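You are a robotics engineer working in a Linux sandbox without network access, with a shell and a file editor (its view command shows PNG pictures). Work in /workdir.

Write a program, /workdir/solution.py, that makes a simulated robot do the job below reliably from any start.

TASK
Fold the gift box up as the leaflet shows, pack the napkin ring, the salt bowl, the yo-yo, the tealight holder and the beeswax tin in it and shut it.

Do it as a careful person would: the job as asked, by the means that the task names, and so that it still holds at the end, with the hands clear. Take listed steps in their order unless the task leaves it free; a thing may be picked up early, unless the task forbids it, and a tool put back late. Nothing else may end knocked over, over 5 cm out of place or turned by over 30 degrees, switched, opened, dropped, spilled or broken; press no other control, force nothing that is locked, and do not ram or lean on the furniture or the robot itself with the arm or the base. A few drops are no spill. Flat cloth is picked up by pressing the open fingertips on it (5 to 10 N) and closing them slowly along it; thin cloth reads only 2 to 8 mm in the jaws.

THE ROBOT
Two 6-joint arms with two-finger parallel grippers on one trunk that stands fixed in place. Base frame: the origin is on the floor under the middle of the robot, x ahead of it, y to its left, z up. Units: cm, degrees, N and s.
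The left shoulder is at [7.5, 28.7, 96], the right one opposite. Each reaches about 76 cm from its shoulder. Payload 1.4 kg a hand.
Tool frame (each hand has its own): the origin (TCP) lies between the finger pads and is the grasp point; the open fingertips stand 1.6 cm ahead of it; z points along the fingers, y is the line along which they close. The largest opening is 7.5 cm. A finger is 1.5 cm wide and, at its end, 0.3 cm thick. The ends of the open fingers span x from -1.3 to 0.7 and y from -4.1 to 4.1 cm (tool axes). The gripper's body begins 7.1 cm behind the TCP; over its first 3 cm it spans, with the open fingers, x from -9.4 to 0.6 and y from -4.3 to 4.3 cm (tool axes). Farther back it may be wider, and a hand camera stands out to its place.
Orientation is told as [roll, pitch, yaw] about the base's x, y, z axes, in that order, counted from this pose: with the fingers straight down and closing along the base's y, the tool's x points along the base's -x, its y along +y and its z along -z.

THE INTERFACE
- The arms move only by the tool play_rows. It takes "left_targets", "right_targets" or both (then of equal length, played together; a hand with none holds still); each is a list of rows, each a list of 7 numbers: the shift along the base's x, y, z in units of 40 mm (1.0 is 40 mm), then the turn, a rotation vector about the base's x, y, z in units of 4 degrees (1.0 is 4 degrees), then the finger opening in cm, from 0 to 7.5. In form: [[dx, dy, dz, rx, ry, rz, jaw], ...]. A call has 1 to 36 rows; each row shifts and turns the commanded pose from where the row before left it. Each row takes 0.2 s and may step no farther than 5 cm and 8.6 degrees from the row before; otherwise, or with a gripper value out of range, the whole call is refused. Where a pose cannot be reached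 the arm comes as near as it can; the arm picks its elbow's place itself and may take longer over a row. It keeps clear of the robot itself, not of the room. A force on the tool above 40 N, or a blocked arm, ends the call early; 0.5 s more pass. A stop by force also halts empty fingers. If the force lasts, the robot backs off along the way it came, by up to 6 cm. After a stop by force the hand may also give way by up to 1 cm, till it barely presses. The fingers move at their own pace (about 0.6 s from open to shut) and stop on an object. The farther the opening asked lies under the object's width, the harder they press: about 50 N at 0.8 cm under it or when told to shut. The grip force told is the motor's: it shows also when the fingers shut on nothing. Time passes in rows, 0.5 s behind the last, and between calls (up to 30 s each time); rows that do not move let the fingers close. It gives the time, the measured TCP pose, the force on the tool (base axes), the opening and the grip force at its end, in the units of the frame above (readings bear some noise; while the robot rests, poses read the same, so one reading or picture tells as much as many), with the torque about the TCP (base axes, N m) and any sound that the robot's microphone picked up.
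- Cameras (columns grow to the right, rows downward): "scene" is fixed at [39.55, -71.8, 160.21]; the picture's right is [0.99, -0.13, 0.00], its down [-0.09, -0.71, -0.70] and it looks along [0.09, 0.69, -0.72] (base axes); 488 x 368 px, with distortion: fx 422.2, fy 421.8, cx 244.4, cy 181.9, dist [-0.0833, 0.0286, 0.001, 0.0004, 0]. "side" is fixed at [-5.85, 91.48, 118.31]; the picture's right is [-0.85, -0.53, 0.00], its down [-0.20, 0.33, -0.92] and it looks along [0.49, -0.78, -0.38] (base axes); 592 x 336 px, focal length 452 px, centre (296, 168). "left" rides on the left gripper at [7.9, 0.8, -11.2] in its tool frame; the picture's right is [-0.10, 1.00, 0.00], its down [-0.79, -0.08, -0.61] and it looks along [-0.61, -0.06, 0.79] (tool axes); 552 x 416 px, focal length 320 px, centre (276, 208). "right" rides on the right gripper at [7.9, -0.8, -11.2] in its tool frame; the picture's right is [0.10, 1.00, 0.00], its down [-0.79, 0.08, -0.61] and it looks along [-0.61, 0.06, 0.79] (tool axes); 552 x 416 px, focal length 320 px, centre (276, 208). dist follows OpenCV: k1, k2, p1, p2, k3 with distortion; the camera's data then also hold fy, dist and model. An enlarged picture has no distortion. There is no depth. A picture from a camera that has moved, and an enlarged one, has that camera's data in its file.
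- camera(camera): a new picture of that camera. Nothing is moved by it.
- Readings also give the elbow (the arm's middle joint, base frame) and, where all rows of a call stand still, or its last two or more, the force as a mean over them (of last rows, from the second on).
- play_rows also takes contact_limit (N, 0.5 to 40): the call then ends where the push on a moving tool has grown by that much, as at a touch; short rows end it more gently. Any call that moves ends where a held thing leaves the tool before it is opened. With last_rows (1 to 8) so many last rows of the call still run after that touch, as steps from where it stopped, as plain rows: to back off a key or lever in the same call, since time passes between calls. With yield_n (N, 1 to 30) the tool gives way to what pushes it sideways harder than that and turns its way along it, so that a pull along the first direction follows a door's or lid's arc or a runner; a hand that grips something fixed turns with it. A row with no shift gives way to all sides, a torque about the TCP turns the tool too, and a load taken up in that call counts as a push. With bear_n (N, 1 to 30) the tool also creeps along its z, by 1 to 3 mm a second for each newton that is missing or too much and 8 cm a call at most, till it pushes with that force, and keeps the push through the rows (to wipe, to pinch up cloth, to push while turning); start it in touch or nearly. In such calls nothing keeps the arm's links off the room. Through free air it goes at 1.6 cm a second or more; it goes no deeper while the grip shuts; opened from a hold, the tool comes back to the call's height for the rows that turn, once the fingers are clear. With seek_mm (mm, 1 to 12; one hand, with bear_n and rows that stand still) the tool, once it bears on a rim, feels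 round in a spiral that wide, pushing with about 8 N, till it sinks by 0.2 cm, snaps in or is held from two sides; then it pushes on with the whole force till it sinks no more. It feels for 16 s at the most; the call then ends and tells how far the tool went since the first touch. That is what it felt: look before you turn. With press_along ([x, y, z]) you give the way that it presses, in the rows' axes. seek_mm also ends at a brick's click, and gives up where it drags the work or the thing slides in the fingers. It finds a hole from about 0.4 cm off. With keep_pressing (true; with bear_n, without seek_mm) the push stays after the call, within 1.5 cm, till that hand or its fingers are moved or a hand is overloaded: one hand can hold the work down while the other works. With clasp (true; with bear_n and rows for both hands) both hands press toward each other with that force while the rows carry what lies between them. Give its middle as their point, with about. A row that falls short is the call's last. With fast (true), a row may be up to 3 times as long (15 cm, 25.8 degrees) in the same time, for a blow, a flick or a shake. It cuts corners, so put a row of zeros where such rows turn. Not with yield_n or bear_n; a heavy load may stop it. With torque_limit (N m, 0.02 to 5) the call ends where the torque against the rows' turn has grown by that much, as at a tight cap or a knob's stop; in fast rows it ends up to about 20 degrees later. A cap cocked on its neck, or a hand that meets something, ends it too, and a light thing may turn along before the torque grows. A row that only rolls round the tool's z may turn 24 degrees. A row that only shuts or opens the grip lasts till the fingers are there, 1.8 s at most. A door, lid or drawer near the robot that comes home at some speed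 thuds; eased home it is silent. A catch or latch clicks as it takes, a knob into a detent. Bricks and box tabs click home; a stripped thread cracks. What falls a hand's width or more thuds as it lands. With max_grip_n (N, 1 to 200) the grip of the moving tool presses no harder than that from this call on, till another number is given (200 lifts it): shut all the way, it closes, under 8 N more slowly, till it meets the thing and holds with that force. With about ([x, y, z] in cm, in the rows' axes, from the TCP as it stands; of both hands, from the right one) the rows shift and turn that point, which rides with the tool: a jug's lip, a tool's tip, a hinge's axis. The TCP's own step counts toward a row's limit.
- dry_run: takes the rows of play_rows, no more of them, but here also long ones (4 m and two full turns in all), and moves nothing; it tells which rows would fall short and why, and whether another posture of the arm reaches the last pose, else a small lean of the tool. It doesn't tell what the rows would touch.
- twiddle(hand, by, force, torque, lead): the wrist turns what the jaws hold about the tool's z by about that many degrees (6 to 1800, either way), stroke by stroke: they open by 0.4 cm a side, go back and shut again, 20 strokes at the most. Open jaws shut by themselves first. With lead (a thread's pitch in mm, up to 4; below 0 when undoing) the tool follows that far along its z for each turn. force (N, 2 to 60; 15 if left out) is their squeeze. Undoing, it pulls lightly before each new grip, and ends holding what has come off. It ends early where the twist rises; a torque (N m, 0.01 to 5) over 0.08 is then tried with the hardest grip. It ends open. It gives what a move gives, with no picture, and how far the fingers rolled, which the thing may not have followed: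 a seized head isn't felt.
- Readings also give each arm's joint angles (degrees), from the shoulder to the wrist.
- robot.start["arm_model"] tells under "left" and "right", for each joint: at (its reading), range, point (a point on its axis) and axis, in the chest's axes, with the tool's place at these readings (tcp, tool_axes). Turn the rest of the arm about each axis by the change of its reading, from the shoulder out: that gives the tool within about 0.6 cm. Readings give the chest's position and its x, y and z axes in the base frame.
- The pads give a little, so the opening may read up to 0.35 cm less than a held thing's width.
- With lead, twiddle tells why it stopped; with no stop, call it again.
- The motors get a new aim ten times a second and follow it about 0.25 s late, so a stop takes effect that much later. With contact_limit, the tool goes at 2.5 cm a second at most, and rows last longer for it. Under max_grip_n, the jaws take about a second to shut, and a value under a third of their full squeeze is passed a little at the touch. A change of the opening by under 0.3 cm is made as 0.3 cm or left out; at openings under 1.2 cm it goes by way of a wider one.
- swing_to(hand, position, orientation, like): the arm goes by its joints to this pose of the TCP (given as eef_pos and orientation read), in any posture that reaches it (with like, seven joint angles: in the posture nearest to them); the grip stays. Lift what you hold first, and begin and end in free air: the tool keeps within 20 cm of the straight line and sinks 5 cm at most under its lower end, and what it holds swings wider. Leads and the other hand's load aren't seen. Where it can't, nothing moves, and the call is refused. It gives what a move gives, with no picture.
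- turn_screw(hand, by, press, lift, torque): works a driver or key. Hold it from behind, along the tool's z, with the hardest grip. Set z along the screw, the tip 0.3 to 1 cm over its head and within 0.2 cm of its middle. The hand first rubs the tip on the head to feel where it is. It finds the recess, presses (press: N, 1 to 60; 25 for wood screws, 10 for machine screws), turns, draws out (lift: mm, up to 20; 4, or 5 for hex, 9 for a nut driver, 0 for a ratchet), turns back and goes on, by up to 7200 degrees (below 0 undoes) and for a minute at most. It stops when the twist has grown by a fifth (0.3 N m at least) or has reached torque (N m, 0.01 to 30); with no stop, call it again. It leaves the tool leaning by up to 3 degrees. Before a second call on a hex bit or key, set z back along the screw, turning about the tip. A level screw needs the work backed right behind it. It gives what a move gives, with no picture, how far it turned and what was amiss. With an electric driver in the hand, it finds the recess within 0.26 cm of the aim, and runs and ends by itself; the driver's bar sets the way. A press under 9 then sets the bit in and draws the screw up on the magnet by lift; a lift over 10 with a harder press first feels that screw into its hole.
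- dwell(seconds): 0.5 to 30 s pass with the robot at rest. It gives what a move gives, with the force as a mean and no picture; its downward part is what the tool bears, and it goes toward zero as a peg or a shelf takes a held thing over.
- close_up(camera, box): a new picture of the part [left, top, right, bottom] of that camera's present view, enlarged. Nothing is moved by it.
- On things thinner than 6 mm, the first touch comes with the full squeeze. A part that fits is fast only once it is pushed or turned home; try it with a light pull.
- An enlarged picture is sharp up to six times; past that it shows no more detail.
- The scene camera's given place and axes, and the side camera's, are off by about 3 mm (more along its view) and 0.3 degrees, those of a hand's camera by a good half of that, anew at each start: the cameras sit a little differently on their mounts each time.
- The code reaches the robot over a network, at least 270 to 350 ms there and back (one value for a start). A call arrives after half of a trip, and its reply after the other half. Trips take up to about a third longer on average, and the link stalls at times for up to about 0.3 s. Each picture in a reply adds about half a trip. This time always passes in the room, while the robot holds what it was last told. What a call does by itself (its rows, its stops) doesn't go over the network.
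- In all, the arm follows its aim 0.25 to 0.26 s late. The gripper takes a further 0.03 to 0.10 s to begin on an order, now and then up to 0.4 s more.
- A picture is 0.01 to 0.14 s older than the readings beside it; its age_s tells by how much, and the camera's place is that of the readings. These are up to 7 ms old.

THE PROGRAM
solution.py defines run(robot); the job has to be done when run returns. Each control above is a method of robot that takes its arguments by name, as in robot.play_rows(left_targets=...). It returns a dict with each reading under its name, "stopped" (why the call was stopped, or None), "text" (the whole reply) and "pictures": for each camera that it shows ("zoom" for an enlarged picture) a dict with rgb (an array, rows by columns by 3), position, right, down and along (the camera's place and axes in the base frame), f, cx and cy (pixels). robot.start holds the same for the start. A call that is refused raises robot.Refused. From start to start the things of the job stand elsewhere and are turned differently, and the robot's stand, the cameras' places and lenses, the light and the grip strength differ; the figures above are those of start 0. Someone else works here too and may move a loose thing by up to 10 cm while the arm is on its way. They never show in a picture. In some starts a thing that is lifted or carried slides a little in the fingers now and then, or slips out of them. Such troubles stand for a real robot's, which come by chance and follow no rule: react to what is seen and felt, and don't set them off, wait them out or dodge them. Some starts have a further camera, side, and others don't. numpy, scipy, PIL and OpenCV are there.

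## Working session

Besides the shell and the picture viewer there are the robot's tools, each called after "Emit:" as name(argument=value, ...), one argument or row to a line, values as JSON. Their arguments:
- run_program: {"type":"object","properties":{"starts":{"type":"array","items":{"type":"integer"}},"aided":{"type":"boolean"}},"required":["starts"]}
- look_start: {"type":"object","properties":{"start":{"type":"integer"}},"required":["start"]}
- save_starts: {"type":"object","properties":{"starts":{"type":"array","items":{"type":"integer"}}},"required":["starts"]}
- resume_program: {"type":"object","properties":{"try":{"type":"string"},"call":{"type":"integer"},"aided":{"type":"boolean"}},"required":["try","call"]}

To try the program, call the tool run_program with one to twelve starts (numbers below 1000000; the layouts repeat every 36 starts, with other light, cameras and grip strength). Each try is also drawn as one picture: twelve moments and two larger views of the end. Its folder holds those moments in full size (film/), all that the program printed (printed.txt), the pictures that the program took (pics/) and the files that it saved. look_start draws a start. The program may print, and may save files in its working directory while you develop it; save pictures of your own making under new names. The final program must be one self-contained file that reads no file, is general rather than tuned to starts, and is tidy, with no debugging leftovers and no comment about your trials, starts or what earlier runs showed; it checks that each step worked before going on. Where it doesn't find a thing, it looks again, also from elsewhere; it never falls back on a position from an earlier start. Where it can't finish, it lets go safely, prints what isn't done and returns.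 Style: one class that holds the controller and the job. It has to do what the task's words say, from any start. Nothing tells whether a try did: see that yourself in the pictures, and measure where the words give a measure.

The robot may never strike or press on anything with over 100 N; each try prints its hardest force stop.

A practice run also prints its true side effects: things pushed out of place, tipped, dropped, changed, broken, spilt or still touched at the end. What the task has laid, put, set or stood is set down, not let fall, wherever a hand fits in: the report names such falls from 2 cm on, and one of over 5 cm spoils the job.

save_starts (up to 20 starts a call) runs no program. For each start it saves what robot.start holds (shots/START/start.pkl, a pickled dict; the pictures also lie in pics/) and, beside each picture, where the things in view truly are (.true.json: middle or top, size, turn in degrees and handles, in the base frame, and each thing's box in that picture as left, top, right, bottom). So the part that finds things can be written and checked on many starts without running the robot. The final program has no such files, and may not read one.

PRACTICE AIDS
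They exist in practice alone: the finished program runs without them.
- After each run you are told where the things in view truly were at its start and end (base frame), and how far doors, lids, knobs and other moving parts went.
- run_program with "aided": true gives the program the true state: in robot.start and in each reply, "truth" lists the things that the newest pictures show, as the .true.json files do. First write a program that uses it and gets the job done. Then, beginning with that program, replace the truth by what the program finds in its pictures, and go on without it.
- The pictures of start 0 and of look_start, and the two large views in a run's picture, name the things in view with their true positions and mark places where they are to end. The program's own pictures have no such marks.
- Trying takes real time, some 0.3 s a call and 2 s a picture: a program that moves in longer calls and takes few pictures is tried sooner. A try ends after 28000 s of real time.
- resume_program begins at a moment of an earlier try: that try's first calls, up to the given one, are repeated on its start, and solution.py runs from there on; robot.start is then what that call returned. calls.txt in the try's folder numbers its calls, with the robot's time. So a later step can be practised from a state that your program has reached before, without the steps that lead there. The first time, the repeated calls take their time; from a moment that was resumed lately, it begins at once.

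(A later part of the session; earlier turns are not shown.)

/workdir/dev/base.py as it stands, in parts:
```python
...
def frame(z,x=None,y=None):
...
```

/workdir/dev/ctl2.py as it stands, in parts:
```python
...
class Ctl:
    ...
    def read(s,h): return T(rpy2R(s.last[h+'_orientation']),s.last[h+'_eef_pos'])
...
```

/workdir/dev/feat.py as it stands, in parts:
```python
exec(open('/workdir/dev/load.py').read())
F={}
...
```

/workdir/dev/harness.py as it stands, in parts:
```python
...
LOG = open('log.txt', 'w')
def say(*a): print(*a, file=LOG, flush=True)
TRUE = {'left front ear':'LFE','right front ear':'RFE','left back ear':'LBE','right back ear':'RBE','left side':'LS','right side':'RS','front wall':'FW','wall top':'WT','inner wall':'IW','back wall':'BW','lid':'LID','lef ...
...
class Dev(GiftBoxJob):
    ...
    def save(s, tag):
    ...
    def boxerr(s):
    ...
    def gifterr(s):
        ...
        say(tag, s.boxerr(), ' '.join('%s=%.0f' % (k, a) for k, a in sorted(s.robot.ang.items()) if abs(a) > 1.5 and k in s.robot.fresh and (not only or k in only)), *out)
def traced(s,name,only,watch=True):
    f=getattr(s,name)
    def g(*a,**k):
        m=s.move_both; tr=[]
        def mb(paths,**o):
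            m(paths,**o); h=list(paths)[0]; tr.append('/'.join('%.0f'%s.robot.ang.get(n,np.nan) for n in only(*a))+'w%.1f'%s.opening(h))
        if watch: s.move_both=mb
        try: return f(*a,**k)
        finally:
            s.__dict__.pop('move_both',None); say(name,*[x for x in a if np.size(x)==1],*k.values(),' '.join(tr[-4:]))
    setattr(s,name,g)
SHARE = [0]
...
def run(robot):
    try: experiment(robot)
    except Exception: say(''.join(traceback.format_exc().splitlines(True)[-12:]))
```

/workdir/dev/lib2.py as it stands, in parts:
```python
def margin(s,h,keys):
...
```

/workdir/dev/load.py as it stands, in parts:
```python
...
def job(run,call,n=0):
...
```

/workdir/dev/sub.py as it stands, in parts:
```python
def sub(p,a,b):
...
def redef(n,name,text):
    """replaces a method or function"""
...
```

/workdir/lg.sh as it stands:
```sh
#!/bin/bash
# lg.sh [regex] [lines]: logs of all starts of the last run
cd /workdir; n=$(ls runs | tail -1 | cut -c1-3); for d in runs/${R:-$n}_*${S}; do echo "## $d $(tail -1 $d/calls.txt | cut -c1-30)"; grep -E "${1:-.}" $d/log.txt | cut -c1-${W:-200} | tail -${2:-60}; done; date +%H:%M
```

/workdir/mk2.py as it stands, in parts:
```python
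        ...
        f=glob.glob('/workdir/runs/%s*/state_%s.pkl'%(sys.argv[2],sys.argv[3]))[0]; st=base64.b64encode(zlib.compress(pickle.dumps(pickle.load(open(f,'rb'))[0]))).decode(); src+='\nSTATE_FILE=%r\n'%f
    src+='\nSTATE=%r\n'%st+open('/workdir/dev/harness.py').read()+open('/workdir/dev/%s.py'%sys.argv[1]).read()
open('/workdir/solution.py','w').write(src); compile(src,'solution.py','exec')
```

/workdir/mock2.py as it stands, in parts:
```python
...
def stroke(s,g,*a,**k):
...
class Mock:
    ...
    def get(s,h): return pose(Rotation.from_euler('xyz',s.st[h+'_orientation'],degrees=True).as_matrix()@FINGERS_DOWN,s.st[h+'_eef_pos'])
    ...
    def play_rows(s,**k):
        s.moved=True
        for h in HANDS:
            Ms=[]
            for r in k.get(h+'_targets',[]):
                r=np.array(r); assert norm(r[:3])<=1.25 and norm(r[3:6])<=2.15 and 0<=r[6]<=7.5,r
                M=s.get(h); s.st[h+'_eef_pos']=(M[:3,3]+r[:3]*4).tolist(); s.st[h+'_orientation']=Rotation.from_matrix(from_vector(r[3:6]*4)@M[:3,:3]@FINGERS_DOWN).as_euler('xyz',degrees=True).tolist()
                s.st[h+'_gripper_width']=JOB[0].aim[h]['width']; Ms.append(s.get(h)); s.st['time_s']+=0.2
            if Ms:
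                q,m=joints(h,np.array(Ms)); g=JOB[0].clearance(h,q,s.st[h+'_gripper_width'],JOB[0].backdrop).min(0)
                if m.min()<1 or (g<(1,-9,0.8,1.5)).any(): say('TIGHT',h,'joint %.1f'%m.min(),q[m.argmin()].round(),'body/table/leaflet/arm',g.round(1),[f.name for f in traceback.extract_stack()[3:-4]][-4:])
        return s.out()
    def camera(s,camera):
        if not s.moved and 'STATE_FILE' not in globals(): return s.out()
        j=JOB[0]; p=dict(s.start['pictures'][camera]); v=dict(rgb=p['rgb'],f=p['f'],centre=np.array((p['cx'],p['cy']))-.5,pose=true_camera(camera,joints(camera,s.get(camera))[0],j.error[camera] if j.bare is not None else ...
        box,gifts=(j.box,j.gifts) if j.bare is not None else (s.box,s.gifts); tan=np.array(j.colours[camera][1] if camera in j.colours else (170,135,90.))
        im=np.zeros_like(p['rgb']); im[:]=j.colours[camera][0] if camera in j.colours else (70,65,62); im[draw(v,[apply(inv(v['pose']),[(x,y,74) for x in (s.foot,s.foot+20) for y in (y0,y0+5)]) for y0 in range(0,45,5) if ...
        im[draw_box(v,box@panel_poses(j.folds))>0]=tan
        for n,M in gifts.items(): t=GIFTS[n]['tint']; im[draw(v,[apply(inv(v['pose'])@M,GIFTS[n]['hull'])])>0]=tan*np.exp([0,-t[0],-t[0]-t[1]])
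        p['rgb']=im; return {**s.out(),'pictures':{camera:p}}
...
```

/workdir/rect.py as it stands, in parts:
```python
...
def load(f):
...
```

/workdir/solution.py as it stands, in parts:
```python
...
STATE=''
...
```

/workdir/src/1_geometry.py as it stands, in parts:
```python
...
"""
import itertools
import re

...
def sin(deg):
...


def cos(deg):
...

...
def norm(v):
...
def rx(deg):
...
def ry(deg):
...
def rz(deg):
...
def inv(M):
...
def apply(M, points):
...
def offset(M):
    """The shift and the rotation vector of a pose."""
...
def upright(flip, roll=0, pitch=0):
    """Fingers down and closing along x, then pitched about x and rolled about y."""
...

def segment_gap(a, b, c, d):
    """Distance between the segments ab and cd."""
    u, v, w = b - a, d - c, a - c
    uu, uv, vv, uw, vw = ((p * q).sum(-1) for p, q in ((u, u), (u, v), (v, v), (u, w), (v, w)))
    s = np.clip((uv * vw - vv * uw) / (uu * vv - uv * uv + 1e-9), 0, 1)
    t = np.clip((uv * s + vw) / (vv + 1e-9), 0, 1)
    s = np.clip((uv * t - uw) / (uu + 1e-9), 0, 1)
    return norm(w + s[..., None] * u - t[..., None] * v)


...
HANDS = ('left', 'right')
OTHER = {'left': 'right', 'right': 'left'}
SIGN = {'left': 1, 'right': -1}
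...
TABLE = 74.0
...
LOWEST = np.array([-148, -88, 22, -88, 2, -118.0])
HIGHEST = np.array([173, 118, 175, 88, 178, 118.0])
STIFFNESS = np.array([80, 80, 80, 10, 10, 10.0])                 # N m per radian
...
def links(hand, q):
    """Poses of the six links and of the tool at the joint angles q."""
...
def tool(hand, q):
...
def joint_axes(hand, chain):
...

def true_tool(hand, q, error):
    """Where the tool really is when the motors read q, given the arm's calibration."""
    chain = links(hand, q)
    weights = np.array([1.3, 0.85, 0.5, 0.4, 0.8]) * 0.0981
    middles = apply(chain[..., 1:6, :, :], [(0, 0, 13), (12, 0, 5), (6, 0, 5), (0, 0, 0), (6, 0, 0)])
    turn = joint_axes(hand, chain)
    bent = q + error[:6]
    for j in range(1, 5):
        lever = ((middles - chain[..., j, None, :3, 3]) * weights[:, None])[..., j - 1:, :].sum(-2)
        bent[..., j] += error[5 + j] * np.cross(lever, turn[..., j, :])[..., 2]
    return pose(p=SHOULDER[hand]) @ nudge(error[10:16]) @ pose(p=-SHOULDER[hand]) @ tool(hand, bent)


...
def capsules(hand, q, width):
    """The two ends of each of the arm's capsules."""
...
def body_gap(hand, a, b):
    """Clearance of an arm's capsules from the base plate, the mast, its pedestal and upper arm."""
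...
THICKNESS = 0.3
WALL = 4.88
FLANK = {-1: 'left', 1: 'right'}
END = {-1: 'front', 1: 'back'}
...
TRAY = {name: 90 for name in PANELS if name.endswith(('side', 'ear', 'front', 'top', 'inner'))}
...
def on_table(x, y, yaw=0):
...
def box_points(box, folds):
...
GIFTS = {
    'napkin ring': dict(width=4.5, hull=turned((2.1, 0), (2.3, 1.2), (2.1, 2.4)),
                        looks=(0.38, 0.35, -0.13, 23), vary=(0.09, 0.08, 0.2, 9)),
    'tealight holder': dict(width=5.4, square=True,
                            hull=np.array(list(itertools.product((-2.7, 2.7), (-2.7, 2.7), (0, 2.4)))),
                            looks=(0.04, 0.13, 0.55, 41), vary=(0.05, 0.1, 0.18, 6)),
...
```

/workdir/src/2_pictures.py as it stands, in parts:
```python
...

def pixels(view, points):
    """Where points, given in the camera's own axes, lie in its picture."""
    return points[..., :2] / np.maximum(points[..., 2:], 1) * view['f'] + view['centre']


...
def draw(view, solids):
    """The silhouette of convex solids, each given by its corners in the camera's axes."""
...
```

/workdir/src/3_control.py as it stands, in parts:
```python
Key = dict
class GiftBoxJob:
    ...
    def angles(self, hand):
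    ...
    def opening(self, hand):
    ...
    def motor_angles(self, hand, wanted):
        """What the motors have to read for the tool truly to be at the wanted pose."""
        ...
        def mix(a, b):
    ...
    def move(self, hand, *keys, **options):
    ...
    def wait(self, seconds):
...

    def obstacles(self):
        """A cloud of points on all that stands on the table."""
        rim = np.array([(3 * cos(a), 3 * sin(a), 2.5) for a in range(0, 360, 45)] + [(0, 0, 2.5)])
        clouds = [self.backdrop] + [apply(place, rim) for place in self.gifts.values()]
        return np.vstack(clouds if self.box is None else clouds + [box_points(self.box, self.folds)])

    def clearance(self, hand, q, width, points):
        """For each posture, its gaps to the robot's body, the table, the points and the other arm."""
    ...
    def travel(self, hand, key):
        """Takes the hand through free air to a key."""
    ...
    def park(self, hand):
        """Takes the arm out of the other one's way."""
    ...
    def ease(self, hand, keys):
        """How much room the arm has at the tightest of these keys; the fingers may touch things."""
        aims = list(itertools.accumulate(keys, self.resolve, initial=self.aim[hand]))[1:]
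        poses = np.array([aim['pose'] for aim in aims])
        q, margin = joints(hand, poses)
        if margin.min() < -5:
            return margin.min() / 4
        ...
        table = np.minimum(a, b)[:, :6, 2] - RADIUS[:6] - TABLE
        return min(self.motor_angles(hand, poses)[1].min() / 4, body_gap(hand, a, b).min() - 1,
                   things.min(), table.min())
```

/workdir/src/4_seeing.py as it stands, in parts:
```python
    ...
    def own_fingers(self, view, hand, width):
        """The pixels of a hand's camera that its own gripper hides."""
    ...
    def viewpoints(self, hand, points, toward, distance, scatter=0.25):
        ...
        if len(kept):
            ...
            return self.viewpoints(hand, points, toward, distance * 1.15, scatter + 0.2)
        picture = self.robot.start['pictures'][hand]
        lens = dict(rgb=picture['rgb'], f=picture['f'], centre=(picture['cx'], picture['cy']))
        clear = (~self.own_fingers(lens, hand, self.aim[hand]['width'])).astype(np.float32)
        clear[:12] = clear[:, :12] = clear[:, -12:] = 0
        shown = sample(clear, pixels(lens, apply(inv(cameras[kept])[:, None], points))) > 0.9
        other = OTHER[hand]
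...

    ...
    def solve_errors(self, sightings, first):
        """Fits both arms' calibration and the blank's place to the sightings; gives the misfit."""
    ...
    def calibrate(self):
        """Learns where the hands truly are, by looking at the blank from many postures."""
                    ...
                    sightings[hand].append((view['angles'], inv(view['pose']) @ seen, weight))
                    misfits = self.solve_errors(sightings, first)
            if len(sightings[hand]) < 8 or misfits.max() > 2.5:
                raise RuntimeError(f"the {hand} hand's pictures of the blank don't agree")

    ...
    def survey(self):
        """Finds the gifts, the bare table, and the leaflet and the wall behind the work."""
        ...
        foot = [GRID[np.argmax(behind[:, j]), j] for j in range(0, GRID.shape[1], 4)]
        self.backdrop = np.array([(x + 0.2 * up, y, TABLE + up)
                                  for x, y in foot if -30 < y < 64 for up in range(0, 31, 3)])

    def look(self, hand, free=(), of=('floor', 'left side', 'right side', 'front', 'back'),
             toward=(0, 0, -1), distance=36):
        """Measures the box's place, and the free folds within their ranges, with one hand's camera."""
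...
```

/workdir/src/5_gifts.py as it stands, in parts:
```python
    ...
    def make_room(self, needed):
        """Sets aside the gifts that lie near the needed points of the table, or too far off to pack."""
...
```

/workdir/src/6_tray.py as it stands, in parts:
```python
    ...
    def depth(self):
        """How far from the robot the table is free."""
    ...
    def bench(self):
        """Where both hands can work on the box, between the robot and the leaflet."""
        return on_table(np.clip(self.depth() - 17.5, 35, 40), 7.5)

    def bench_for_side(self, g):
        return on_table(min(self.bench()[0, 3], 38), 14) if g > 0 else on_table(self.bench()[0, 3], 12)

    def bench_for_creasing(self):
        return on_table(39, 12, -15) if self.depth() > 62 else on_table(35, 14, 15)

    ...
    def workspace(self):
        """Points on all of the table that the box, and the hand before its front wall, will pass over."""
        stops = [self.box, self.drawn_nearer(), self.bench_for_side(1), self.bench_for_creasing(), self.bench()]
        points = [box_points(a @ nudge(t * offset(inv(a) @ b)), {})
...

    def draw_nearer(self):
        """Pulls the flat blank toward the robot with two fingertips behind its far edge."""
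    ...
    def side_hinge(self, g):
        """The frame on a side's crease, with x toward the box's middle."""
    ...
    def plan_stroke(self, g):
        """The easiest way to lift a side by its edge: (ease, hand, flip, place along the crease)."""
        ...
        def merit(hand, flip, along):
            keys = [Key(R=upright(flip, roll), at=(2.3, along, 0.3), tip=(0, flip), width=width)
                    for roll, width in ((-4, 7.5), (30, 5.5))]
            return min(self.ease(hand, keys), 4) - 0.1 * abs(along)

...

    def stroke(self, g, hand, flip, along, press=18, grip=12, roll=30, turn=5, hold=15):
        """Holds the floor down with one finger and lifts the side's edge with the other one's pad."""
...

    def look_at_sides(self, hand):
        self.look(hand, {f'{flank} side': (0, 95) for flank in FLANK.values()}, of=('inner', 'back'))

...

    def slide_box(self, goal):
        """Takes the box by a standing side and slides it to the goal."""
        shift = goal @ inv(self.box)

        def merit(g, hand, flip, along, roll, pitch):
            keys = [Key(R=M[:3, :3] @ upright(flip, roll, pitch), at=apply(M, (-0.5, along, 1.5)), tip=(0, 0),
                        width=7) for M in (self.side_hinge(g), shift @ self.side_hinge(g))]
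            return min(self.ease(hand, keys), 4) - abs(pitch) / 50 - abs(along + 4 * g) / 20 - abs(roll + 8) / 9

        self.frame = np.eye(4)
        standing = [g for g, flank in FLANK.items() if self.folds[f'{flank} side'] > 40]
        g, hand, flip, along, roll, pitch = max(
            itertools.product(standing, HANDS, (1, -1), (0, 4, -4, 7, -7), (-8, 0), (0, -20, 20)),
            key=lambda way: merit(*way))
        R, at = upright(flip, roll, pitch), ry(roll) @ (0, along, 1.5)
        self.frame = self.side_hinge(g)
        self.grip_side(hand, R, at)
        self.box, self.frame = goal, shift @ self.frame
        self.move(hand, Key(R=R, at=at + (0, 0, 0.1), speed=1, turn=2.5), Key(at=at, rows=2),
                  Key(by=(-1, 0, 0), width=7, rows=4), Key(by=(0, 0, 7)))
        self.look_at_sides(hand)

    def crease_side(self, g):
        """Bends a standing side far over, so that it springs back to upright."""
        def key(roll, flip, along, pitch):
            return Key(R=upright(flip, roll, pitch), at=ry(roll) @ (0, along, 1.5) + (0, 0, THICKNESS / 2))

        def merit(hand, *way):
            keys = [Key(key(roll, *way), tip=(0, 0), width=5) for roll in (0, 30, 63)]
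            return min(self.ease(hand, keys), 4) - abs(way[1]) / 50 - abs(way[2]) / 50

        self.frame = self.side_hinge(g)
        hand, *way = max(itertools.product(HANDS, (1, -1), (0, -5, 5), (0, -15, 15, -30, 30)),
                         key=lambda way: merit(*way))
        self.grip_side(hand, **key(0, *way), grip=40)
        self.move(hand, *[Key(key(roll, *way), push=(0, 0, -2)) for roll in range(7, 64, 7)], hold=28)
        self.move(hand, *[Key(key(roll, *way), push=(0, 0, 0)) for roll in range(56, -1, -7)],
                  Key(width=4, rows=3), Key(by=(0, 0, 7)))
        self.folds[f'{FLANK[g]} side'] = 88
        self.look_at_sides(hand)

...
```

```bash
cd /workdir && python3 - <<'E'
exec(open('dev/sub.py').read())
redef(6,'bench_for_creasing','')
sub(6,"self.bench_for_creasing(), self.bench()]","self.bench()]")
sub(6,"press=18, grip=12, roll=30, turn=5, hold=15","press=18, grip=9, roll=30, turn=4, hold=18")
sub(1,'''def segment_gap(''','''def facing(hand, roll=0):
    """Fingers closing along x and slanting toward the other hand, so that both fit side by side."""
    return upright(SIGN[hand], roll, -30 * SIGN[hand])


def segment_gap(''')
sub(3,'''    def obstacles(self):''','''    def touch_down(self, hand, at, force):
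        """Sets the tip down gently from above, then bears on it."""
        self.move(hand, Key(at=np.add(at, (0, 0, 1))), Key(by=(0, 0, -1.2), speed=0.4),
                  Key(at=at, push=(0, 0, -force)))

    def let_go(self, hand):
        """Eases off, opens a little and withdraws upward."""
        up = self.frame[2, :3]
        width = self.opening(hand)
        self.move(hand, Key(push=(0, 0, 0)), Key(by=0.3 * up),
                  Key(tip=(0, 0), width=min(width + 3, 7.5), squeeze=0, rows=3), Key(by=7 * up))

    def attempt(self, step, *arguments, tries=3):
        """Carries a step out; where it fails, frees the hands and begins it again."""
        for left in reversed(range(tries)):
            try:
                return step(*arguments)
            except (RuntimeError, self.robot.Refused) as trouble:
                print(f'{step.__name__}: {trouble}')
                self.free_hands()
                if not left:
                    raise

    def free_hands(self):
        for hand in HANDS:
            gaps = self.clearance(hand, self.angles(hand)[None], self.opening(hand), self.obstacles())
            if gaps[0, 1:3].min() < 2:
                with contextlib.suppress(RuntimeError, self.robot.Refused):
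                    self.let_go(hand)

    def obstacles(self):''')
sub(1,"import itertools\n","import contextlib\nimport itertools\n")
p='src/6_tray.py'; s=open(p).read(); s=s[:s.index("    def look_at_sides")]+'''    def slide_box(self, goal):
        """Takes the box by a standing side and slides it to the goal."""
        shift = goal @ inv(self.box)

        def merit(g, hand, flip, along, roll, pitch):
            keys = [Key(R=M[:3, :3] @ upright(flip, roll, pitch), at=apply(M, (-1, along, 1.5)), tip=(0, 0),
                        width=7) for M in (self.side_hinge(g), shift @ self.side_hinge(g))]
            return min(self.ease(hand, keys), 4) - abs(pitch) / 50 - abs(along + 4 * g) / 20 - abs(roll + 8) / 9

        self.frame = np.eye(4)
        standing = [g for g, flank in FLANK.items() if self.folds[f'{flank} side'] > 40]
        g, hand, flip, along, roll, pitch = max(
            itertools.product(standing, HANDS, (1, -1), (0, 4, -4, 7, -7), (-8, 0), (0, -20, 20)),
            key=lambda way: merit(*way))
        R, at = upright(flip, roll, pitch), ry(roll) @ (0, along, 1.5)
        self.park(OTHER[hand])
        self.frame = self.side_hinge(g)
        self.travel(hand, Key(R=R, at=at + (-1, 0, 6), tip=(0, 0), width=7, squeeze=0))
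        self.move(hand, Key(by=(0, 0, -6)), Key(at=at, width=0, rows=5), hold=6, max_grip_n=30)
        self.box, self.frame = goal, shift @ self.frame
        self.move(hand, Key(R=R, at=at + (0, 0, 0.1), speed=1, turn=2.5), Key(at=at, rows=2),
                  Key(by=(-1, 0, 0), width=7, rows=4), Key(by=(0, 0, 7)))
        self.look(hand, {f'{FLANK[g]} side': (40, 95)})

    def raise_sides(self):
        """Lifts both sides stroke by stroke, bringing the blank to where the arm can do it."""
        self.look('left', {f'{flank} side': (0, 90) for flank in FLANK.values()})
        for _ in range(24):
            low = [g for g, flank in FLANK.items() if self.folds[f'{flank} side'] < 42]
            if not low:
                return
            (ease, *way), g = max((self.plan_stroke(g), g) for g in low)
            side = f'{FLANK[g]} side'
            if ease > 0.3:
                self.stroke(g, *way)
                self.look(way[0], {side: (max(self.folds[side] - 5, 0), 90)})
            elif len(low) == 1:
                self.slide_box(self.bench_for_side(g))
            else:
                self.draw_nearer()
                self.look('left')
        raise RuntimeError("the sides don't stay up")

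    def crease_side(self, g):
        """Holds the floor down and bends a side far over, so that it springs back to upright."""
        side = f'{FLANK[g]} side'

        def key(angle):
            edge = WALL * ry(angle) @ (-1, 0, 0) - (0.2, 0, 0.9)
            at = edge if angle < 90 else ry(angle) @ (0.9 - WALL, 0, -0.2)
            return Key(at=(g * (9.15 - at[0]), -3.5, at[2] + THICKNESS / 2))

        if norm(offset(inv(self.box) @ self.bench()) / (2, 3, 1, 1, 1, 6)) > 1:
            self.slide_box(self.bench())
        start = key(self.folds[side])['at']
        self.travel('right', Key(R=facing('right'), at=np.add(start, (1.2 * g, 0, 4)), tip=(0.6, -g),
                                 width=5, squeeze=0))
        self.travel('left', Key(R=facing('left'), at=(0, 9, 8), tip=(0.6, 0), width=7, squeeze=0))
        self.touch_down('left', (0, 9, THICKNESS), 16)
        self.move('right', Key(by=(0, 0, -4)), *map(key, np.linspace(self.folds[side], 120, 14)),
                  *[Key(key(angle), push=(-2 * g, 0, -5)) for angle in range(126, 151, 6)], hold=28)
        self.move('right', *[Key(key(angle), push=(0, 0, 0)) for angle in range(140, 70, -10)], Key(by=(0, 0, 5)))
        self.let_go('left')
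        self.folds[side] = 88
        self.park('right')
        self.look('left', {side: (40, 105)}, toward=(0.4 * g, 0, -1))
        if self.folds[side] < 80:
            raise RuntimeError(f'the {side} sinks back')

    def hold_side(self, hand, g, along):
        """Grips a side, leaning it out a little, and holds the box down by it."""
        self.travel(hand, Key(R=facing(hand, 6 * g), at=(9.6 * g, along, 7.5), tip=(0.6, 0), width=4, squeeze=0))
        self.move(hand, Key(at=(9.25 * g, along, 1)), Key(width=0, rows=3), hold=4, max_grip_n=30)
        if not 0.05 < self.opening(hand) < 0.6:
            raise RuntimeError(f'the {FLANK[g]} side is not in the jaws')
        self.move(hand, Key(push=(0, 0, -14)))

    def fold_ear(self, g, e):
        """Swings an ear in and well past the square, while the other hand holds its side."""
        hand = 'left' if e > 0 else 'right'
        ear = f'{FLANK[g]} {END[e]} ear'

        def key(angle, z=2.5):
            return Key(at=(g * (9.15 - 3.6 * sin(angle)), e * (9.33 + 3.6 * cos(angle)), z))

        first = self.folds.get(ear, 0) - 50
        self.travel(hand, Key(key(first, 7.5), R=facing(hand), tip=(-0.6, 0), width=0, squeeze=0))
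        self.hold_side(OTHER[hand], g, -5 * e)
        self.move(hand, *map(key, np.linspace(first, 122, 18)), hold=25)
        self.move(hand, *map(key, (100, 80, 60, 45)), key(45, 7.5))
        self.let_go(OTHER[hand])
        self.folds[ear] = 82
        self.park(OTHER[hand])
        self.look(hand)

    def roll_front(self):
        """Lifts the front wall, rolls its inner half over the ears and squeezes the two together."""
        def key(y, z, roll, width, push=(0, 0, 0), **more):
            return Key(R=rz(90) @ upright(1, roll), at=(0, y - 9.65, z), tip=(0, 1), width=width, push=push,
                       speed=0.8, **more)

        self.move('right', Key(width=0, squeeze=0))
        self.travel('right', key(-13, 7, -45, 0))
        self.hold_side('left', -1, 3)
        self.move('right', key(-12.5, 2, -55, 0), key(-12, 1.2, -55, 0))
        self.move('left', Key(push=(0, 0, 0)), Key(R=facing('left', 2), at=(-8.7, 3, 5.6), speed=0.8))
        self.move('right', key(-8, 1.2, -55, 0), key(-7.6, 3, -55, 0))
        self.move('left', Key(R=facing('left', 1), at=(-9.15, 3, 1), speed=0.5), Key(push=(0, 0, -18)))
        self.move('right', key(-6.6, 4.8, -52, 0), key(-4.8, 6.5, -45, 0), key(-2.6, 7.7, -35, 3),
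                  key(-0.3, 8.3, -25, 6), key(2.7, 7.8, -20, 6, (0, 3, -2)), key(4, 5.2, -15, 6, (0, 1, -6)), hold=10)
        self.move('right', *[key(*way, (0, 0, -6)) for way in ((3.8, 3.4, -5, 4.4), (3.4, 2, 0, 3.7), (3, 1, 0, 3.2))])
        for grip in (15, 25, 35, 45):
            self.move('right', key(1.2, 1, 0, 1.4, (0, 0, -3), squeeze=2, rows=3), hold=3, max_grip_n=grip)
        self.move('right', key(2.3, 1.5, 0, 4, squeeze=0), Key(by=(0, 0, 8)))
        self.let_go('left')
        self.folds.update(TRAY)
        self.park('left')
        self.look('right', {'front': (0, 90)})

    def seat_front(self):
        """Presses the front wall's top down until the tabs click into the floor."""
        self.travel('right', Key(R=upright(-1), at=(0, -9.3, 8), tip=(0, 0), width=7.5, squeeze=0))
        self.touch_down('right', (0, -9.3, 5.2), 20)
        self.move('right', Key(rows=4))
        self.let_go('right')
        if self.heard.count('click') < 2:
            raise RuntimeError("the front wall's tabs have not clicked home")

    def fold_back(self):
        """Stands the tray on its back wall for a while, which bends that wall up."""
        hinge, R, at = np.array((0, 9.65, THICKNESS / 2)), upright(1, 0, 22), np.array((-9.15, -0.5, 2))

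        def key(tilt):
            return Key(R=rx(-tilt) @ R, at=hinge + rx(-tilt) @ (at - hinge), push=(0, 0, -tilt / 30))

        self.park('right')
        self.look('left')
        self.travel('left', Key(R=R, at=at + (0, 0, 6), tip=(0, 0), width=4, squeeze=0))
        self.move('left', key(0), Key(width=0, rows=3), hold=4, max_grip_n=40)
        self.move('left', *map(key, range(5, 91, 5)))
        self.wait(8)
        self.move('left', *map(key, range(85, -1, -5)))
        self.let_go('left')
        self.folds['back'] = 33
        self.look('left', {'back': (0, 60)}, of=('floor', 'lid'), toward=(0.3, 0, -1))
        if self.folds['back'] < 18:
            raise RuntimeError('the back wall sinks back')
'''; open(p,'w').write(s)
sub('/workdir/dev/harness.py',"def say(*a): print(*a, file=LOG, flush=True)","import builtins\ndef say(*a): builtins.print(*a, file=LOG, flush=True)\nprint = lambda *a: say('PRINT', *a)")
sub('/workdir/dev/harness.py',"    except Exception: say(''.join(traceback.format_exc().splitlines(True)[-12:]))","    except Exception as e: say('Error', repr(e)[:150], [(f.name, f.lineno) for f in traceback.extract_tb(e.__traceback__)][2:][-7:])")
sub('/workdir/dev/harness.py',"+'w%.1f'%s.opening(h))","+'w%.1f'%s.opening(h)+'F%.0f'%norm(np.array(s.reply[h+'_contact_force'])))")
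sub('/workdir/dev/harness.py',"def traced(s,name,only,watch=True):","def traced(s,name,only,part=slice(-4,None),watch=True):")
sub('/workdir/dev/harness.py',"' '.join(tr[-4:]))\n","' '.join(tr[part]))\n    g.__name__=name\n")
E
cat > dev/g2.py <<'E'
def experiment(robot):
    s=Dev(robot); done=getattr(s,'done',0)
    side=lambda g,*a:['LS' if g<0 else 'RS']
    traced(s,'stroke',side,slice(-3,None)); traced(s,'crease_side',side,slice(-3,-1)); traced(s,'slide_box',lambda *a:['LS','RS'],slice(1,2)); traced(s,'draw_nearer',lambda:[],slice(0))
    traced(s,'fold_ear',lambda g,e:['LR'[g>0]+'FB'[e>0]+'E','LR'[g>0]+'S'],slice(2,7)); traced(s,'roll_front',lambda:['FW','WT','IW'],slice(5,17)); traced(s,'seat_front',lambda:['FW','WT','IW']); traced(s,'fold_back',lambda:['BW'],slice(-5,-1))
    def first(): s.calibrate(); say(len(s.mis),s.mis.max().round(1),s.boxerr()); s.survey(); say(s.gifterr(),'depth',s.depth())
    def room(): s.make_room(s.workspace()); s.park('right')
    def sides(): s.attempt(s.raise_sides,tries=5)
    def crease(): [s.attempt(s.crease_side,g) for g in FLANK]
    def ears(): [s.fold_ear(g,e) for g in FLANK for e in END]
    def front(): s.roll_front(); s.seat_front()
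    def back(): s.fold_back()
    for s.done,f in list(enumerate((first,room,sides,crease,ears,front,back),1))[done:]: f(); s.save(f.__name__)
E
sed -i "s/s.st\[h+'_gripper_width'\]=JOB\[0\].aim\[h\]\['width'\]/s.st[h+'_gripper_width']=max(.2,JOB[0].aim[h]['width']); s.st['heard']='click'/" mock2.py
python3 mk2.py g2 && G='TIGHT|rror|mock|PRINT' N=60 python3 mock2.py 28 34 1
```

```text
Error KeyError('tint') [('first', 1526), ('calibrate', 989), ('shot', 895), ('call', 1466), ('camera', 40)]
mock 28 calls 7 time 14
Error KeyError('tint') [('first', 1526), ('calibrate', 989), ('shot', 895), ('call', 1466), ('camera', 40)]
mock 34 calls 7 time 14
Error KeyError('tint') [('first', 1526), ('calibrate', 989), ('shot', 895), ('call', 1466), ('camera', 40)]
mock 1 calls 7 time 14
```

```bash
cd /workdir && python3 - <<'E'
exec(open('dev/sub.py').read())
sub('/workdir/mock2.py',"t=GIFTS[n]['tint']; im[draw(v,[apply(inv(v['pose'])@M,GIFTS[n]['hull'])])>0]=tan*np.exp([0,-t[0],-t[0]-t[1]])","t=GIFTS[n]['looks']; im[draw(v,[apply(inv(v['pose'])@M,GIFTS[n]['hull'])])>0]=np.minimum(255,np.array(j.colours[camera][0] if camera in j.colours else (70,65,62))*np.exp(np.array([t[0],0,-t[1]])+t[2]+.1))")
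E
G='TIGHT|rror|mock|PRINT' N=40 python3 mock2.py 28 34 1
```

```text
TIGHT right joint 28.2 [-32.   7.  92.  60.  91.   0.] body/table/leaflet/arm [ 8.6  7.1 19.9 -4. ] ['crease_side', 'travel', 'move', 'move_both']
TIGHT left joint 22.3 [ 53.  19.  83.  61. 114. -96.] body/table/leaflet/arm [15.7  7.  21.2 -3.3] ['crease_side', 'travel', 'move', 'move_both']
TIGHT right joint 9.4 [ 32.  72.  31.  58.  65. -52.] body/table/leaflet/arm [13.5  6.2 11.5 -5.8] ['travel', 'move', 'mb', 'move_both']
TIGHT left joint 21.8 [ 53.  38.  76.  66. 116. -91.] body/table/leaflet/arm [14.4  7.4 20.9 -4.1] ['travel', 'move', 'mb', 'move_both']
TIGHT left joint 31.1 [ 72.   4. 112.  46. 132. -87.] body/table/leaflet/arm [ 6.1  6.6 27.1  0.9] ['travel', 'move', 'mb', 'move_both']
mock 28 calls 253 time 809
TIGHT right joint 29.3 [-32.   5.  90.  59.  92.   2.] body/table/leaflet/arm [ 5.5  6.3  8.5 -3.4] ['crease_side', 'travel', 'move', 'move_both']
TIGHT right joint 56.0 [ 55.  23. 119.  11.  73. -29.] body/table/leaflet/arm [ 5.2  6.9 22.9 -2.9] ['crease_side', 'travel', 'move', 'move_both']
TIGHT left joint 25.2 [ 56.  17.  85.  62. 115. -93.] body/table/leaflet/arm [14.7  7.   9.9 -3. ] ['crease_side', 'travel', 'move', 'move_both']
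TIGHT right joint 27.4 [-32.   8.  90.  61.  90.  -1.] body/table/leaflet/arm [13.4  7.2  1.3 -4.8] ['travel', 'move', 'mb', 'move_both']
TIGHT left joint 21.7 [ 55.  35.  79.  66. 116. -89.] body/table/leaflet/arm [12.7  7.5  9.6 -2.5] ['travel', 'move', 'mb', 'move_both']
TIGHT left joint 39.3 [ 16.  48.  79.  49.  60. -69.] body/table/leaflet/arm [16.6 -0.   0.   8.4] ['hold_side', 'move', 'mb', 'move_both']
TIGHT left joint 47.8 [ 16.  55.  84.  40.  63. -70.] body/table/leaflet/arm [16.8 -4.3  0.3 10.9] ['hold_side', 'move', 'mb', 'move_both']
TIGHT left joint 35.1 [ 16.  45.  77.  53.  60. -69.] body/table/leaflet/arm [16.5 -2.9 -0.   8.3] ['let_go', 'move', 'mb', 'move_both']
TIGHT left joint 27.0 [-33.   8.  90.  61.  90.  -1.] body/table/leaflet/arm [13.1  6.   0.6  5. ] ['travel', 'move', 'mb', 'move_both']
TIGHT left joint 35.8 [  5.  45.  93.  37.  60. -82.] body/table/leaflet/arm [16.8  0.8 -0.4  4.1] ['fold_ear', 'move', 'mb', 'move_both']
mock 34 calls 268 time 841
Error RuntimeError("the right hand's pictures of the blank don't agree") [('first', 1526), ('calibrate', 998)]
mock 1 calls 53 time 125
```

```bash
cd /workdir && python3 - <<'E'
exec(open('dev/sub.py').read())
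sub(6,"np.clip(self.depth() - 17.5, 35, 40)","np.clip(self.depth() - 21, 35, 39)")
sub(6,"""        start = key(self.folds[side])['at']
""","""        start = key(self.folds[side])['at']
        self.park('left')
""")
sub(6,"""        first = self.folds.get(ear, 0) - 50
""","""        first = self.folds.get(ear, 0) - 50
        self.park(OTHER[hand])
""")
sub(6,"""        self.move('right', Key(width=0, squeeze=0))
        self.travel('right', key(-13""","""        self.park('left')
        self.travel('right', key(-13""")
sub(6,"key(-13, 7, -45, 0))","key(-13, 7, -45, 0, squeeze=0))")
sub(4,"(x + 0.2 * up, y, TABLE + up)","(x + 0.3 * up, y, TABLE + up)")
sub(4,"""                    misfits = self.solve_errors(sightings, first)
            if len(sightings[hand]) < 8 or misfits.max() > 2.5:
""","""                    misfits = self.solve_errors(sightings, first)[-len(sightings[hand]):]
                    if misfits.max() > 2.5 and len(misfits) > 3:
                        del sightings[hand][np.argmax(misfits)]
                        self.solve_errors(sightings, first)
            if len(sightings[hand]) < 8:
""")
E
python3 mk2.py g2; G='TIGHT|rror|mock|PRINT' N=40 python3 mock2.py 28 34
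```

```text
TIGHT right joint -0.6 [  6.  79.  21.  73.  84. -21.] body/table/leaflet/arm [13.5 -0.6 14.1 45.7] ['make_room', 'transfer', 'move', 'move_both']
mock 28 calls 254 time 866
TIGHT left joint 39.4 [ 52.  30. 136.  16.  86. -35.] body/table/leaflet/arm [ 0.  -3.  25.4 28.5] ['stroke', 'move', 'mb', 'move_both']
TIGHT left joint 42.5 [ 38.  49. 103.  46.  72. -57.] body/table/leaflet/arm [ 1.  -4.4 12.9 30.2] ['stroke', 'move', 'mb', 'move_both']
TIGHT left joint 42.2 [ 50.  30. 133.  19.  84. -37.] body/table/leaflet/arm [-0.1 -4.6 12.5 28.9] ['stroke', 'move', 'mb', 'move_both']
TIGHT left joint 41.0 [ 51.  31. 134.  17.  86. -37.] body/table/leaflet/arm [ 0.7 -3.1 24.1 29.3] ['stroke', 'move', 'mb', 'move_both']
TIGHT left joint 40.8 [ 37.  51. 100.  47.  73. -58.] body/table/leaflet/arm [ 0.9 -4.8 11.9 29.3] ['stroke', 'move', 'mb', 'move_both']
TIGHT left joint 18.2 [ 35.  16. 157.  -6.  72. -49.] body/table/leaflet/arm [ 0.5 -1.5 24.7 10.7] ['hold_side', 'move', 'mb', 'move_both']
TIGHT left joint 20.7 [ 40.  18. 154.  -6.  73. -45.] body/table/leaflet/arm [ 0.5 -1.7 24.8 22. ] ['hold_side', 'move', 'mb', 'move_both']
mock 34 calls 276 time 903
```

```bash
cd /workdir && python3 - <<'E'
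exec(open('dev/sub.py').read())
sub(1,"def true_tool(",'''def bearing(hand, q, at, push):
    """The angles to command for the soft joints to stay at q while the point at pushes."""
    chain = links(hand, q)
    levers = np.cross(joint_axes(hand, chain), at[..., None, :] - chain[..., :6, :3, 3]) / 100
    return q + np.degrees((levers @ push[..., None])[..., 0] / STIFFNESS)


def true_tool(''')
sub(3,"""        chain = links(hand, q)
        levers = np.cross(joint_axes(hand, chain), at - chain[:6, :3, 3]) / 100
        q = q + np.degrees(levers @ mix(start['push'], end['push']) / STIFFNESS)
        q = np.clip(q, LOWEST, HIGHEST)
""","""        q = np.clip(bearing(hand, q, at, mix(start['push'], end['push'])), LOWEST, HIGHEST)
""")
sub(3,"""        return min(self.motor_angles(hand, poses)[1].min() / 4, body_gap(hand, a, b).min() - 1,
                   things.min(), table.min())
""","""        q, margin = self.motor_angles(hand, poses)
        q = np.r_[q, bearing(hand, q, poses[:, :3, 3], np.array([aim['push'] for aim in aims]))]
        body = body_gap(hand, *capsules(hand, q, aims[0]['width']))
        return min(margin.min() / 4, body.min() - 0.7, things.min(), table.min())
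""")
sub(6,"at=(2.3, along, 0.3), tip=(0, flip), width=width)\n                    for","at=(2.3, along, 0.3), tip=(0, flip), width=width,\n                        push=(0, 0, -18)) for")
sub('/workdir/dev/g2.py',"getattr(s,'done',0)","getattr(s,'done',2*bool(STATE))")
E
python3 mk2.py g2 075_start34 133; G='TIGHT|rror|mock|PRINT' N=40 python3 mock2.py 34
```

```text
PRINT raise_sides: the sides don't stay up
PRINT raise_sides: the sides don't stay up
PRINT raise_sides: the sides don't stay up
PRINT raise_sides: the sides don't stay up
PRINT raise_sides: the sides don't stay up
Error RuntimeError("the sides don't stay up") [('sides', 1541), ('attempt', 747), ('raise_sides', 1340)]
mock 34 calls 615 time 2140
```

Emit:
resume_program(
  try="075_start34",
  call=133,
  aided=true,
)

```text
start 34: the program ran to its end; ended at 318 s after 0 calls; force stops 0; side effects: none; picture: runs/076_start34/film.png
truly, at the start (base frame, cm): gift box middle [30.5, 22.1, 74.1], turned 14.0 degrees; napkin ring middle [19.9, 2.6, 75.2], turned 120.0 degrees; gift box inside top [30.5, 22.2, 74.3], turned 14.0 degrees; salt bowl middle [23.5, -9.3, 75.2], turned 3.0 degrees; yo-yo middle [32.8, -10.8, 75.2], turned 165.0 degrees; tealight holder middle [46.5, -9.6, 75.2], turned -17.0 degrees; beeswax tin middle [43.3, -22.1, 75.0], turned -99.0 degrees; gift box front wall middle [33.4, 10.3, 74.1], turned to -0.0 degrees (shut 90.0, open 0.0); gift box wall top middle [34.1, 7.6, 74.1], turned to -0.0 degrees (shut 90.0, open 0.0); gift box inner wall middle [34.8, 4.9, 74.1], turned to 0.0 degrees (shut 90.0, open 0.0); gift box left front ear middle [22.2, 7.4, 74.1], turned to -0.0 degrees (shut 90.0, open 0.0); gift box right front ear middle [44.7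, 13.0, 74.1], turned to -0.0 degrees (shut 90.0, open 0.0); gift box left side middle [19.2, 19.2, 74.1], turned to 0.0 degrees (shut 90.0, open 0.0); gift box right side middle [41.8, 24.9, 74.1], turned to 0.0 degrees (shut 90.0, open 0.0); gift box back wall middle [27.6, 33.8, 74.1], turned to -0.0 degrees (shut 90.0, open 0.0); gift box left back ear middle [16.3, 31.0, 74.1], turned to 0.0 degrees (shut 90.0, open 0.0)
truly, at the end (base frame, cm): gift box middle [30.3, 21.6, 74.2], turned 14.0 degrees; napkin ring middle [53.8, -13.2, 75.2], turned 76.0 degrees; gift box inside top [30.3, 21.8, 74.3], turned 14.0 degrees; salt bowl middle [60.0, -20.0, 75.2], turned -59.0 degrees; yo-yo middle [56.9, -29.1, 75.2], turned 135.0 degrees; tealight holder middle [51.1, -23.0, 75.2], turned -29.0 degrees; beeswax tin middle [45.2, -29.0, 75.0], turned -115.0 degrees; gift box right lid wing middle [34.9, 47.5, 74.1], turned to 0.0 degrees (shut 90.0, open 0.0); gift box lid middle [24.7, 44.6, 74.2], turned to 0.0 degrees (shut 90.0, open 0.0); gift box lid flap middle [22.0, 55.5, 74.2], turned to -0.0 degrees (shut 90.0, open 0.0); gift box right back ear middle [38.7, 36.1, 74.2], turned to 0.0 degrees (shut 90.0, open 0.0); gift box back wall middle [27.4, 33.4, 74.2], turned to -0.0 degrees (shut 90.0, open 0.0); gift box left lid wing middle [14.3, 42.4, 74.2], turned to -0.0 degrees (shut 90.0, open 0.0); wax brush middle [36.0, -76.0, 77.7], turned -90.0 degrees; filler stick middle [42.0, -76.0, 77.1], turned -90.0 degrees; cork block middle [29.5, -76.0, 75.8], turned -90.0 degrees
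truly, parts that move: gift box front wall turns from 90 (shut) to 0 (open) degrees: -0 at the start, -0 to -0 on the way, 0 at the end; gift box wall top turns from 90 (shut) to 0 (open) degrees: -0 at the start, -0 to -0 on the way, -0 at the end; gift box inner wall turns from 90 (shut) to 0 (open) degrees: 0 at the start, 0 to 0 on the way, -0 at the end; gift box left front ear turns from 90 (shut) to 0 (open) degrees: -0 at the start, -0 to -0 on the way, -0 at the end; gift box right front ear turns from 90 (shut) to 0 (open) degrees: -0 at the start, -0 to -0 on the way, 0 at the end; gift box left side turns from 90 (shut) to 0 (open) degrees: 0 at the start, 0 to 0 on the way, -0 at the end; gift box right side turns from 90 (shut) to 0 (open) degrees: 0 at the start, 0 to 0 on the way, 0 at the end; gift box back wall turns from 90 (shut) to 0 (open) degrees: -0 at the start, -0 to -0 on the way, -0 at the end
```

```bash
cd /workdir && ./lg.sh . 80
```

```text
## runs/076_start34 133 317.8 s play_rows
Error KeyError('left') [('sides', 1541), ('attempt', 747), ('raise_sides', 1325), ('look', 1077), ('view_of', 934), ('viewpoints', 920)]
14:39
```

```bash
cd /workdir && python3 - <<'E'
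exec(open('dev/sub.py').read())
sub(4,"""        picture = self.robot.start['pictures'][hand]
        lens = dict(rgb=picture['rgb'], f=picture['f'], centre=(picture['cx'], picture['cy']))
""","")
sub(4,"self.own_fingers(lens, hand","self.own_fingers(HAND_LENS, hand"); sub(4,"pixels(lens, apply(inv(cameras","pixels(HAND_LENS, apply(inv(cameras")
sub(2,"\n\ndef pixels(","HAND_LENS = dict(rgb=np.zeros((416, 552)), f=320, centre=(276, 208))\n\n\ndef pixels(")
exec(open('/workdir/dev/load.py').read())
s=job('075_start34',133,34); s.gifts={}
for h in HANDS: s.aim[h]['pose']=tool(h,np.array((-35.0, 5, 90, 65, 90, 0)))
s.backdrop=np.array([(55+0.3*u,y,74+u) for y in range(-20,57,2) for u in range(0,31,3)])
for g,xs in ((-1,(35,37,39,41,43,45)),):
  s.folds={FLANK[-g]+' side':60}
  for y,yaw in ((7.5,0),(14,0),(22,0),(14,12),(14,-10)):
    out=[]
    for x in xs: s.box=on_table(x,y,yaw); b=s.plan_stroke(g); out.append('%d:%.1f %s%d,%d'%(x,b[0],b[1][0],*b[2:]))
    print(g,y,yaw,' | '.join(out))
E
```

```text
-1 7.5 0 35:-0.1 r-1,0 | 37:1.3 l1,0 | 39:3.1 l1,0 | 41:3.7 l1,3 | 43:3.0 l1,6 | 45:1.9 l1,6
-1 14 0 35:-0.6 l1,0 | 37:1.2 l1,0 | 39:3.1 l1,0 | 41:4.0 l1,0 | 43:3.7 l1,3 | 45:3.4 l-1,6
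-1 22 0 35:-0.7 l1,0 | 37:1.1 l1,0 | 39:2.9 l1,0 | 41:4.0 l1,0 | 43:4.0 l1,0 | 45:4.0 l-1,0
-1 14 12 35:1.0 l1,-6 | 37:2.9 l1,-6 | 39:4.0 l1,0 | 41:4.0 l1,0 | 43:4.0 l1,0 | 45:3.5 l1,3
-1 14 -10 35:-0.8 l-1,6 | 37:1.1 l-1,6 | 39:3.0 l-1,6 | 41:4.0 l-1,0 | 43:4.0 l-1,0 | 45:3.2 l-1,0
```

```bash
cd /workdir && python3 - <<'E'
exec(open('dev/sub.py').read())
sub(6,"return on_table(min(self.bench()[0, 3], 38), 14) if g > 0 else on_table(self.bench()[0, 3], 12)","return on_table(min(self.bench()[0, 3], 38), 14) if g > 0 else on_table(37.5, 14, 8)")
sub(6,"""            if ease > 0.3:
""","""            cramped = cKDTree(self.backdrop).query(box_points(self.box, self.folds))[0].min() < 3.5
            if ease > 0.3 and not (cramped and len(low) == 1):
""")
E
python3 mk2.py g2 075_start34 133; G='TIGHT|rror|mock|PRINT' N=40 python3 mock2.py 34
```

```text
TIGHT left joint 0.1 [ -10.   15.  141.   47.   25. -118.] body/table/leaflet/arm [ 5.4  3.2 23.3 21.2] ['fold_back', 'move', 'mb', 'move_both']
mock 34 calls 159 time 952
```

```bash
cd /workdir && python3 - <<'E'
exec(open('dev/sub.py').read())
redef(6,'fold_back','''
    def fold_back(self):
        """Stands the tray on its back wall for a while, which bends that wall up."""
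        def keys(pitch, along):
            hinge = np.array((0, 9.65, THICKNESS / 2))
            return [Key(R=upright(1, 0, pitch - tilt), at=hinge + rx(-tilt) @ ((-9.15, along, 2) - hinge),
                        tip=(0, 0), push=(0, 0, -tilt / 30)) for tilt in range(0, 91, 5)]

        self.park('right')
        self.look('left')
        way = max(itertools.starmap(keys, itertools.product((22, 29, 36), (0, -4, 3))),
                  key=lambda way: min(self.ease('left', way), 2))
        self.travel('left', Key(way[0], at=way[0]['at'] + (0, 0, 6), width=4, squeeze=0))
        self.move('left', way[0], Key(width=0, rows=3), hold=4, max_grip_n=40)
        self.move('left', *way)
        self.wait(8)
        self.move('left', *way[::-1])
        self.let_go('left')
        self.folds['back'] = 33
        self.look('left', {'back': (0, 60)}, of=('floor', 'lid'), toward=(0.3, 0, -1))
        if self.folds['back'] < 18:
            raise RuntimeError('the back wall sinks back')
''')
E
python3 mk2.py g2 075_start34 133; G='TIGHT|rror|mock|PRINT' N=40 python3 mock2.py 34
```

```text
mock 34 calls 159 time 954
```

Emit:
resume_program(
  try="075_start34",
  call=133,
  aided=true,
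)

```text
start 34: the program ran to its end; ended at 701 s after 102 calls; force stops 1, the hardest at 40 N; side effects: none; picture: runs/077_start34/film.png
truly, at the start (base frame, cm): gift box middle [30.5, 22.1, 74.1], turned 14.0 degrees; napkin ring middle [19.9, 2.6, 75.2], turned 120.0 degrees; gift box inside top [30.5, 22.2, 74.3], turned 14.0 degrees; salt bowl middle [23.5, -9.3, 75.2], turned 3.0 degrees; yo-yo middle [32.8, -10.8, 75.2], turned 165.0 degrees; tealight holder middle [46.5, -9.6, 75.2], turned -17.0 degrees; beeswax tin middle [43.3, -22.1, 75.0], turned -99.0 degrees; gift box front wall middle [33.4, 10.3, 74.1], turned to -0.0 degrees (shut 90.0, open 0.0); gift box wall top middle [34.1, 7.6, 74.1], turned to -0.0 degrees (shut 90.0, open 0.0); gift box inner wall middle [34.8, 4.9, 74.1], turned to 0.0 degrees (shut 90.0, open 0.0); gift box left front ear middle [22.2, 7.4, 74.1], turned to -0.0 degrees (shut 90.0, open 0.0); gift box right front ear middle [44.7, 13.0, 74.1], turned to -0.0 degrees (shut 90.0, open 0.0); gift box left side middle [19.2, 19.2, 74.1], turned to 0.0 degrees (shut 90.0, open 0.0); gift box right side middle [41.8, 24.9, 74.1], turned to 0.0 degrees (shut 90.0, open 0.0); gift box back wall middle [27.6, 33.8, 74.1], turned to -0.0 degrees (shut 90.0, open 0.0); gift box left back ear middle [16.3, 31.0, 74.1], turned to 0.0 degrees (shut 90.0, open 0.0)
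truly, at the end (base frame, cm): gift box middle [35.3, 9.2, 74.2], turned 0.0 degrees; napkin ring middle [53.8, -13.2, 75.2], turned 76.0 degrees; gift box inside top [35.3, 9.4, 74.3], turned 0.0 degrees; salt bowl middle [60.0, -20.0, 75.2], turned -59.0 degrees; yo-yo middle [56.9, -29.1, 75.2], turned 135.0 degrees; tealight holder middle [51.1, -23.0, 75.2], turned -29.0 degrees; beeswax tin middle [45.2, -29.0, 75.0], turned -115.0 degrees; gift box right side middle [45.5, 9.2, 76.4], turned to 65.1 degrees (shut 90.0, open 0.0); gift box right front ear middle [45.5, -3.0, 76.4], turned to 0.0 degrees (shut 90.0, open 0.0); gift box front wall middle [35.3, -2.9, 74.2], turned to 0.1 degrees (shut 90.0, open 0.0); gift box wall top middle [35.3, -5.7, 74.2], turned to -0.0 degrees (shut 90.0, open 0.0); gift box inner wall middle [35.3, -8.5, 74.2], turned to -0.0 degrees (shut 90.0, open 0.0); gift box right back ear middle [45.4, 21.3, 76.4], turned to 0.1 degrees (shut 90.0, open 0.0); gift box left side middle [23.6, 9.2, 74.2], turned to 0.0 degrees (shut 90.0, open 0.0); gift box back wall middle [35.2, 21.3, 74.2], turned to 0.0 degrees (shut 90.0, open 0.0); gift box left front ear middle [23.7, -3.1, 74.2], turned to 0.1 degrees (shut 90.0, open 0.0)
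truly, parts that move: gift box front wall turns from 90 (shut) to 0 (open) degrees: -0 at the start, -0 to 0.1 on the way, 0.1 at the end; gift box wall top turns from 90 (shut) to 0 (open) degrees: -0 at the start, -0.1 to -0 on the way, -0 at the end; gift box inner wall turns from 90 (shut) to 0 (open) degrees: 0 at the start, 0 to 0 on the way, -0 at the end; gift box left front ear turns from 90 (shut) to 0 (open) degrees: -0 at the start, -0 to 0.1 on the way, 0.1 at the end; gift box right front ear turns from 90 (shut) to 0 (open) degrees: -0 at the start, -0 to 0.1 on the way, 0 at the end; gift box left side turns from 90 (shut) to 0 (open) degrees: 0 at the start, 0 to 0.1 on the way, 0 at the end; gift box right side turns from 90 (shut) to 0 (open) degrees: 0 at the start, 0 to 117.2 on the way, 65.1 at the end; gift box back wall turns from 90 (shut) to 0 (open) degrees: -0 at the start, -0 to -0 on the way, 0 at the end
```

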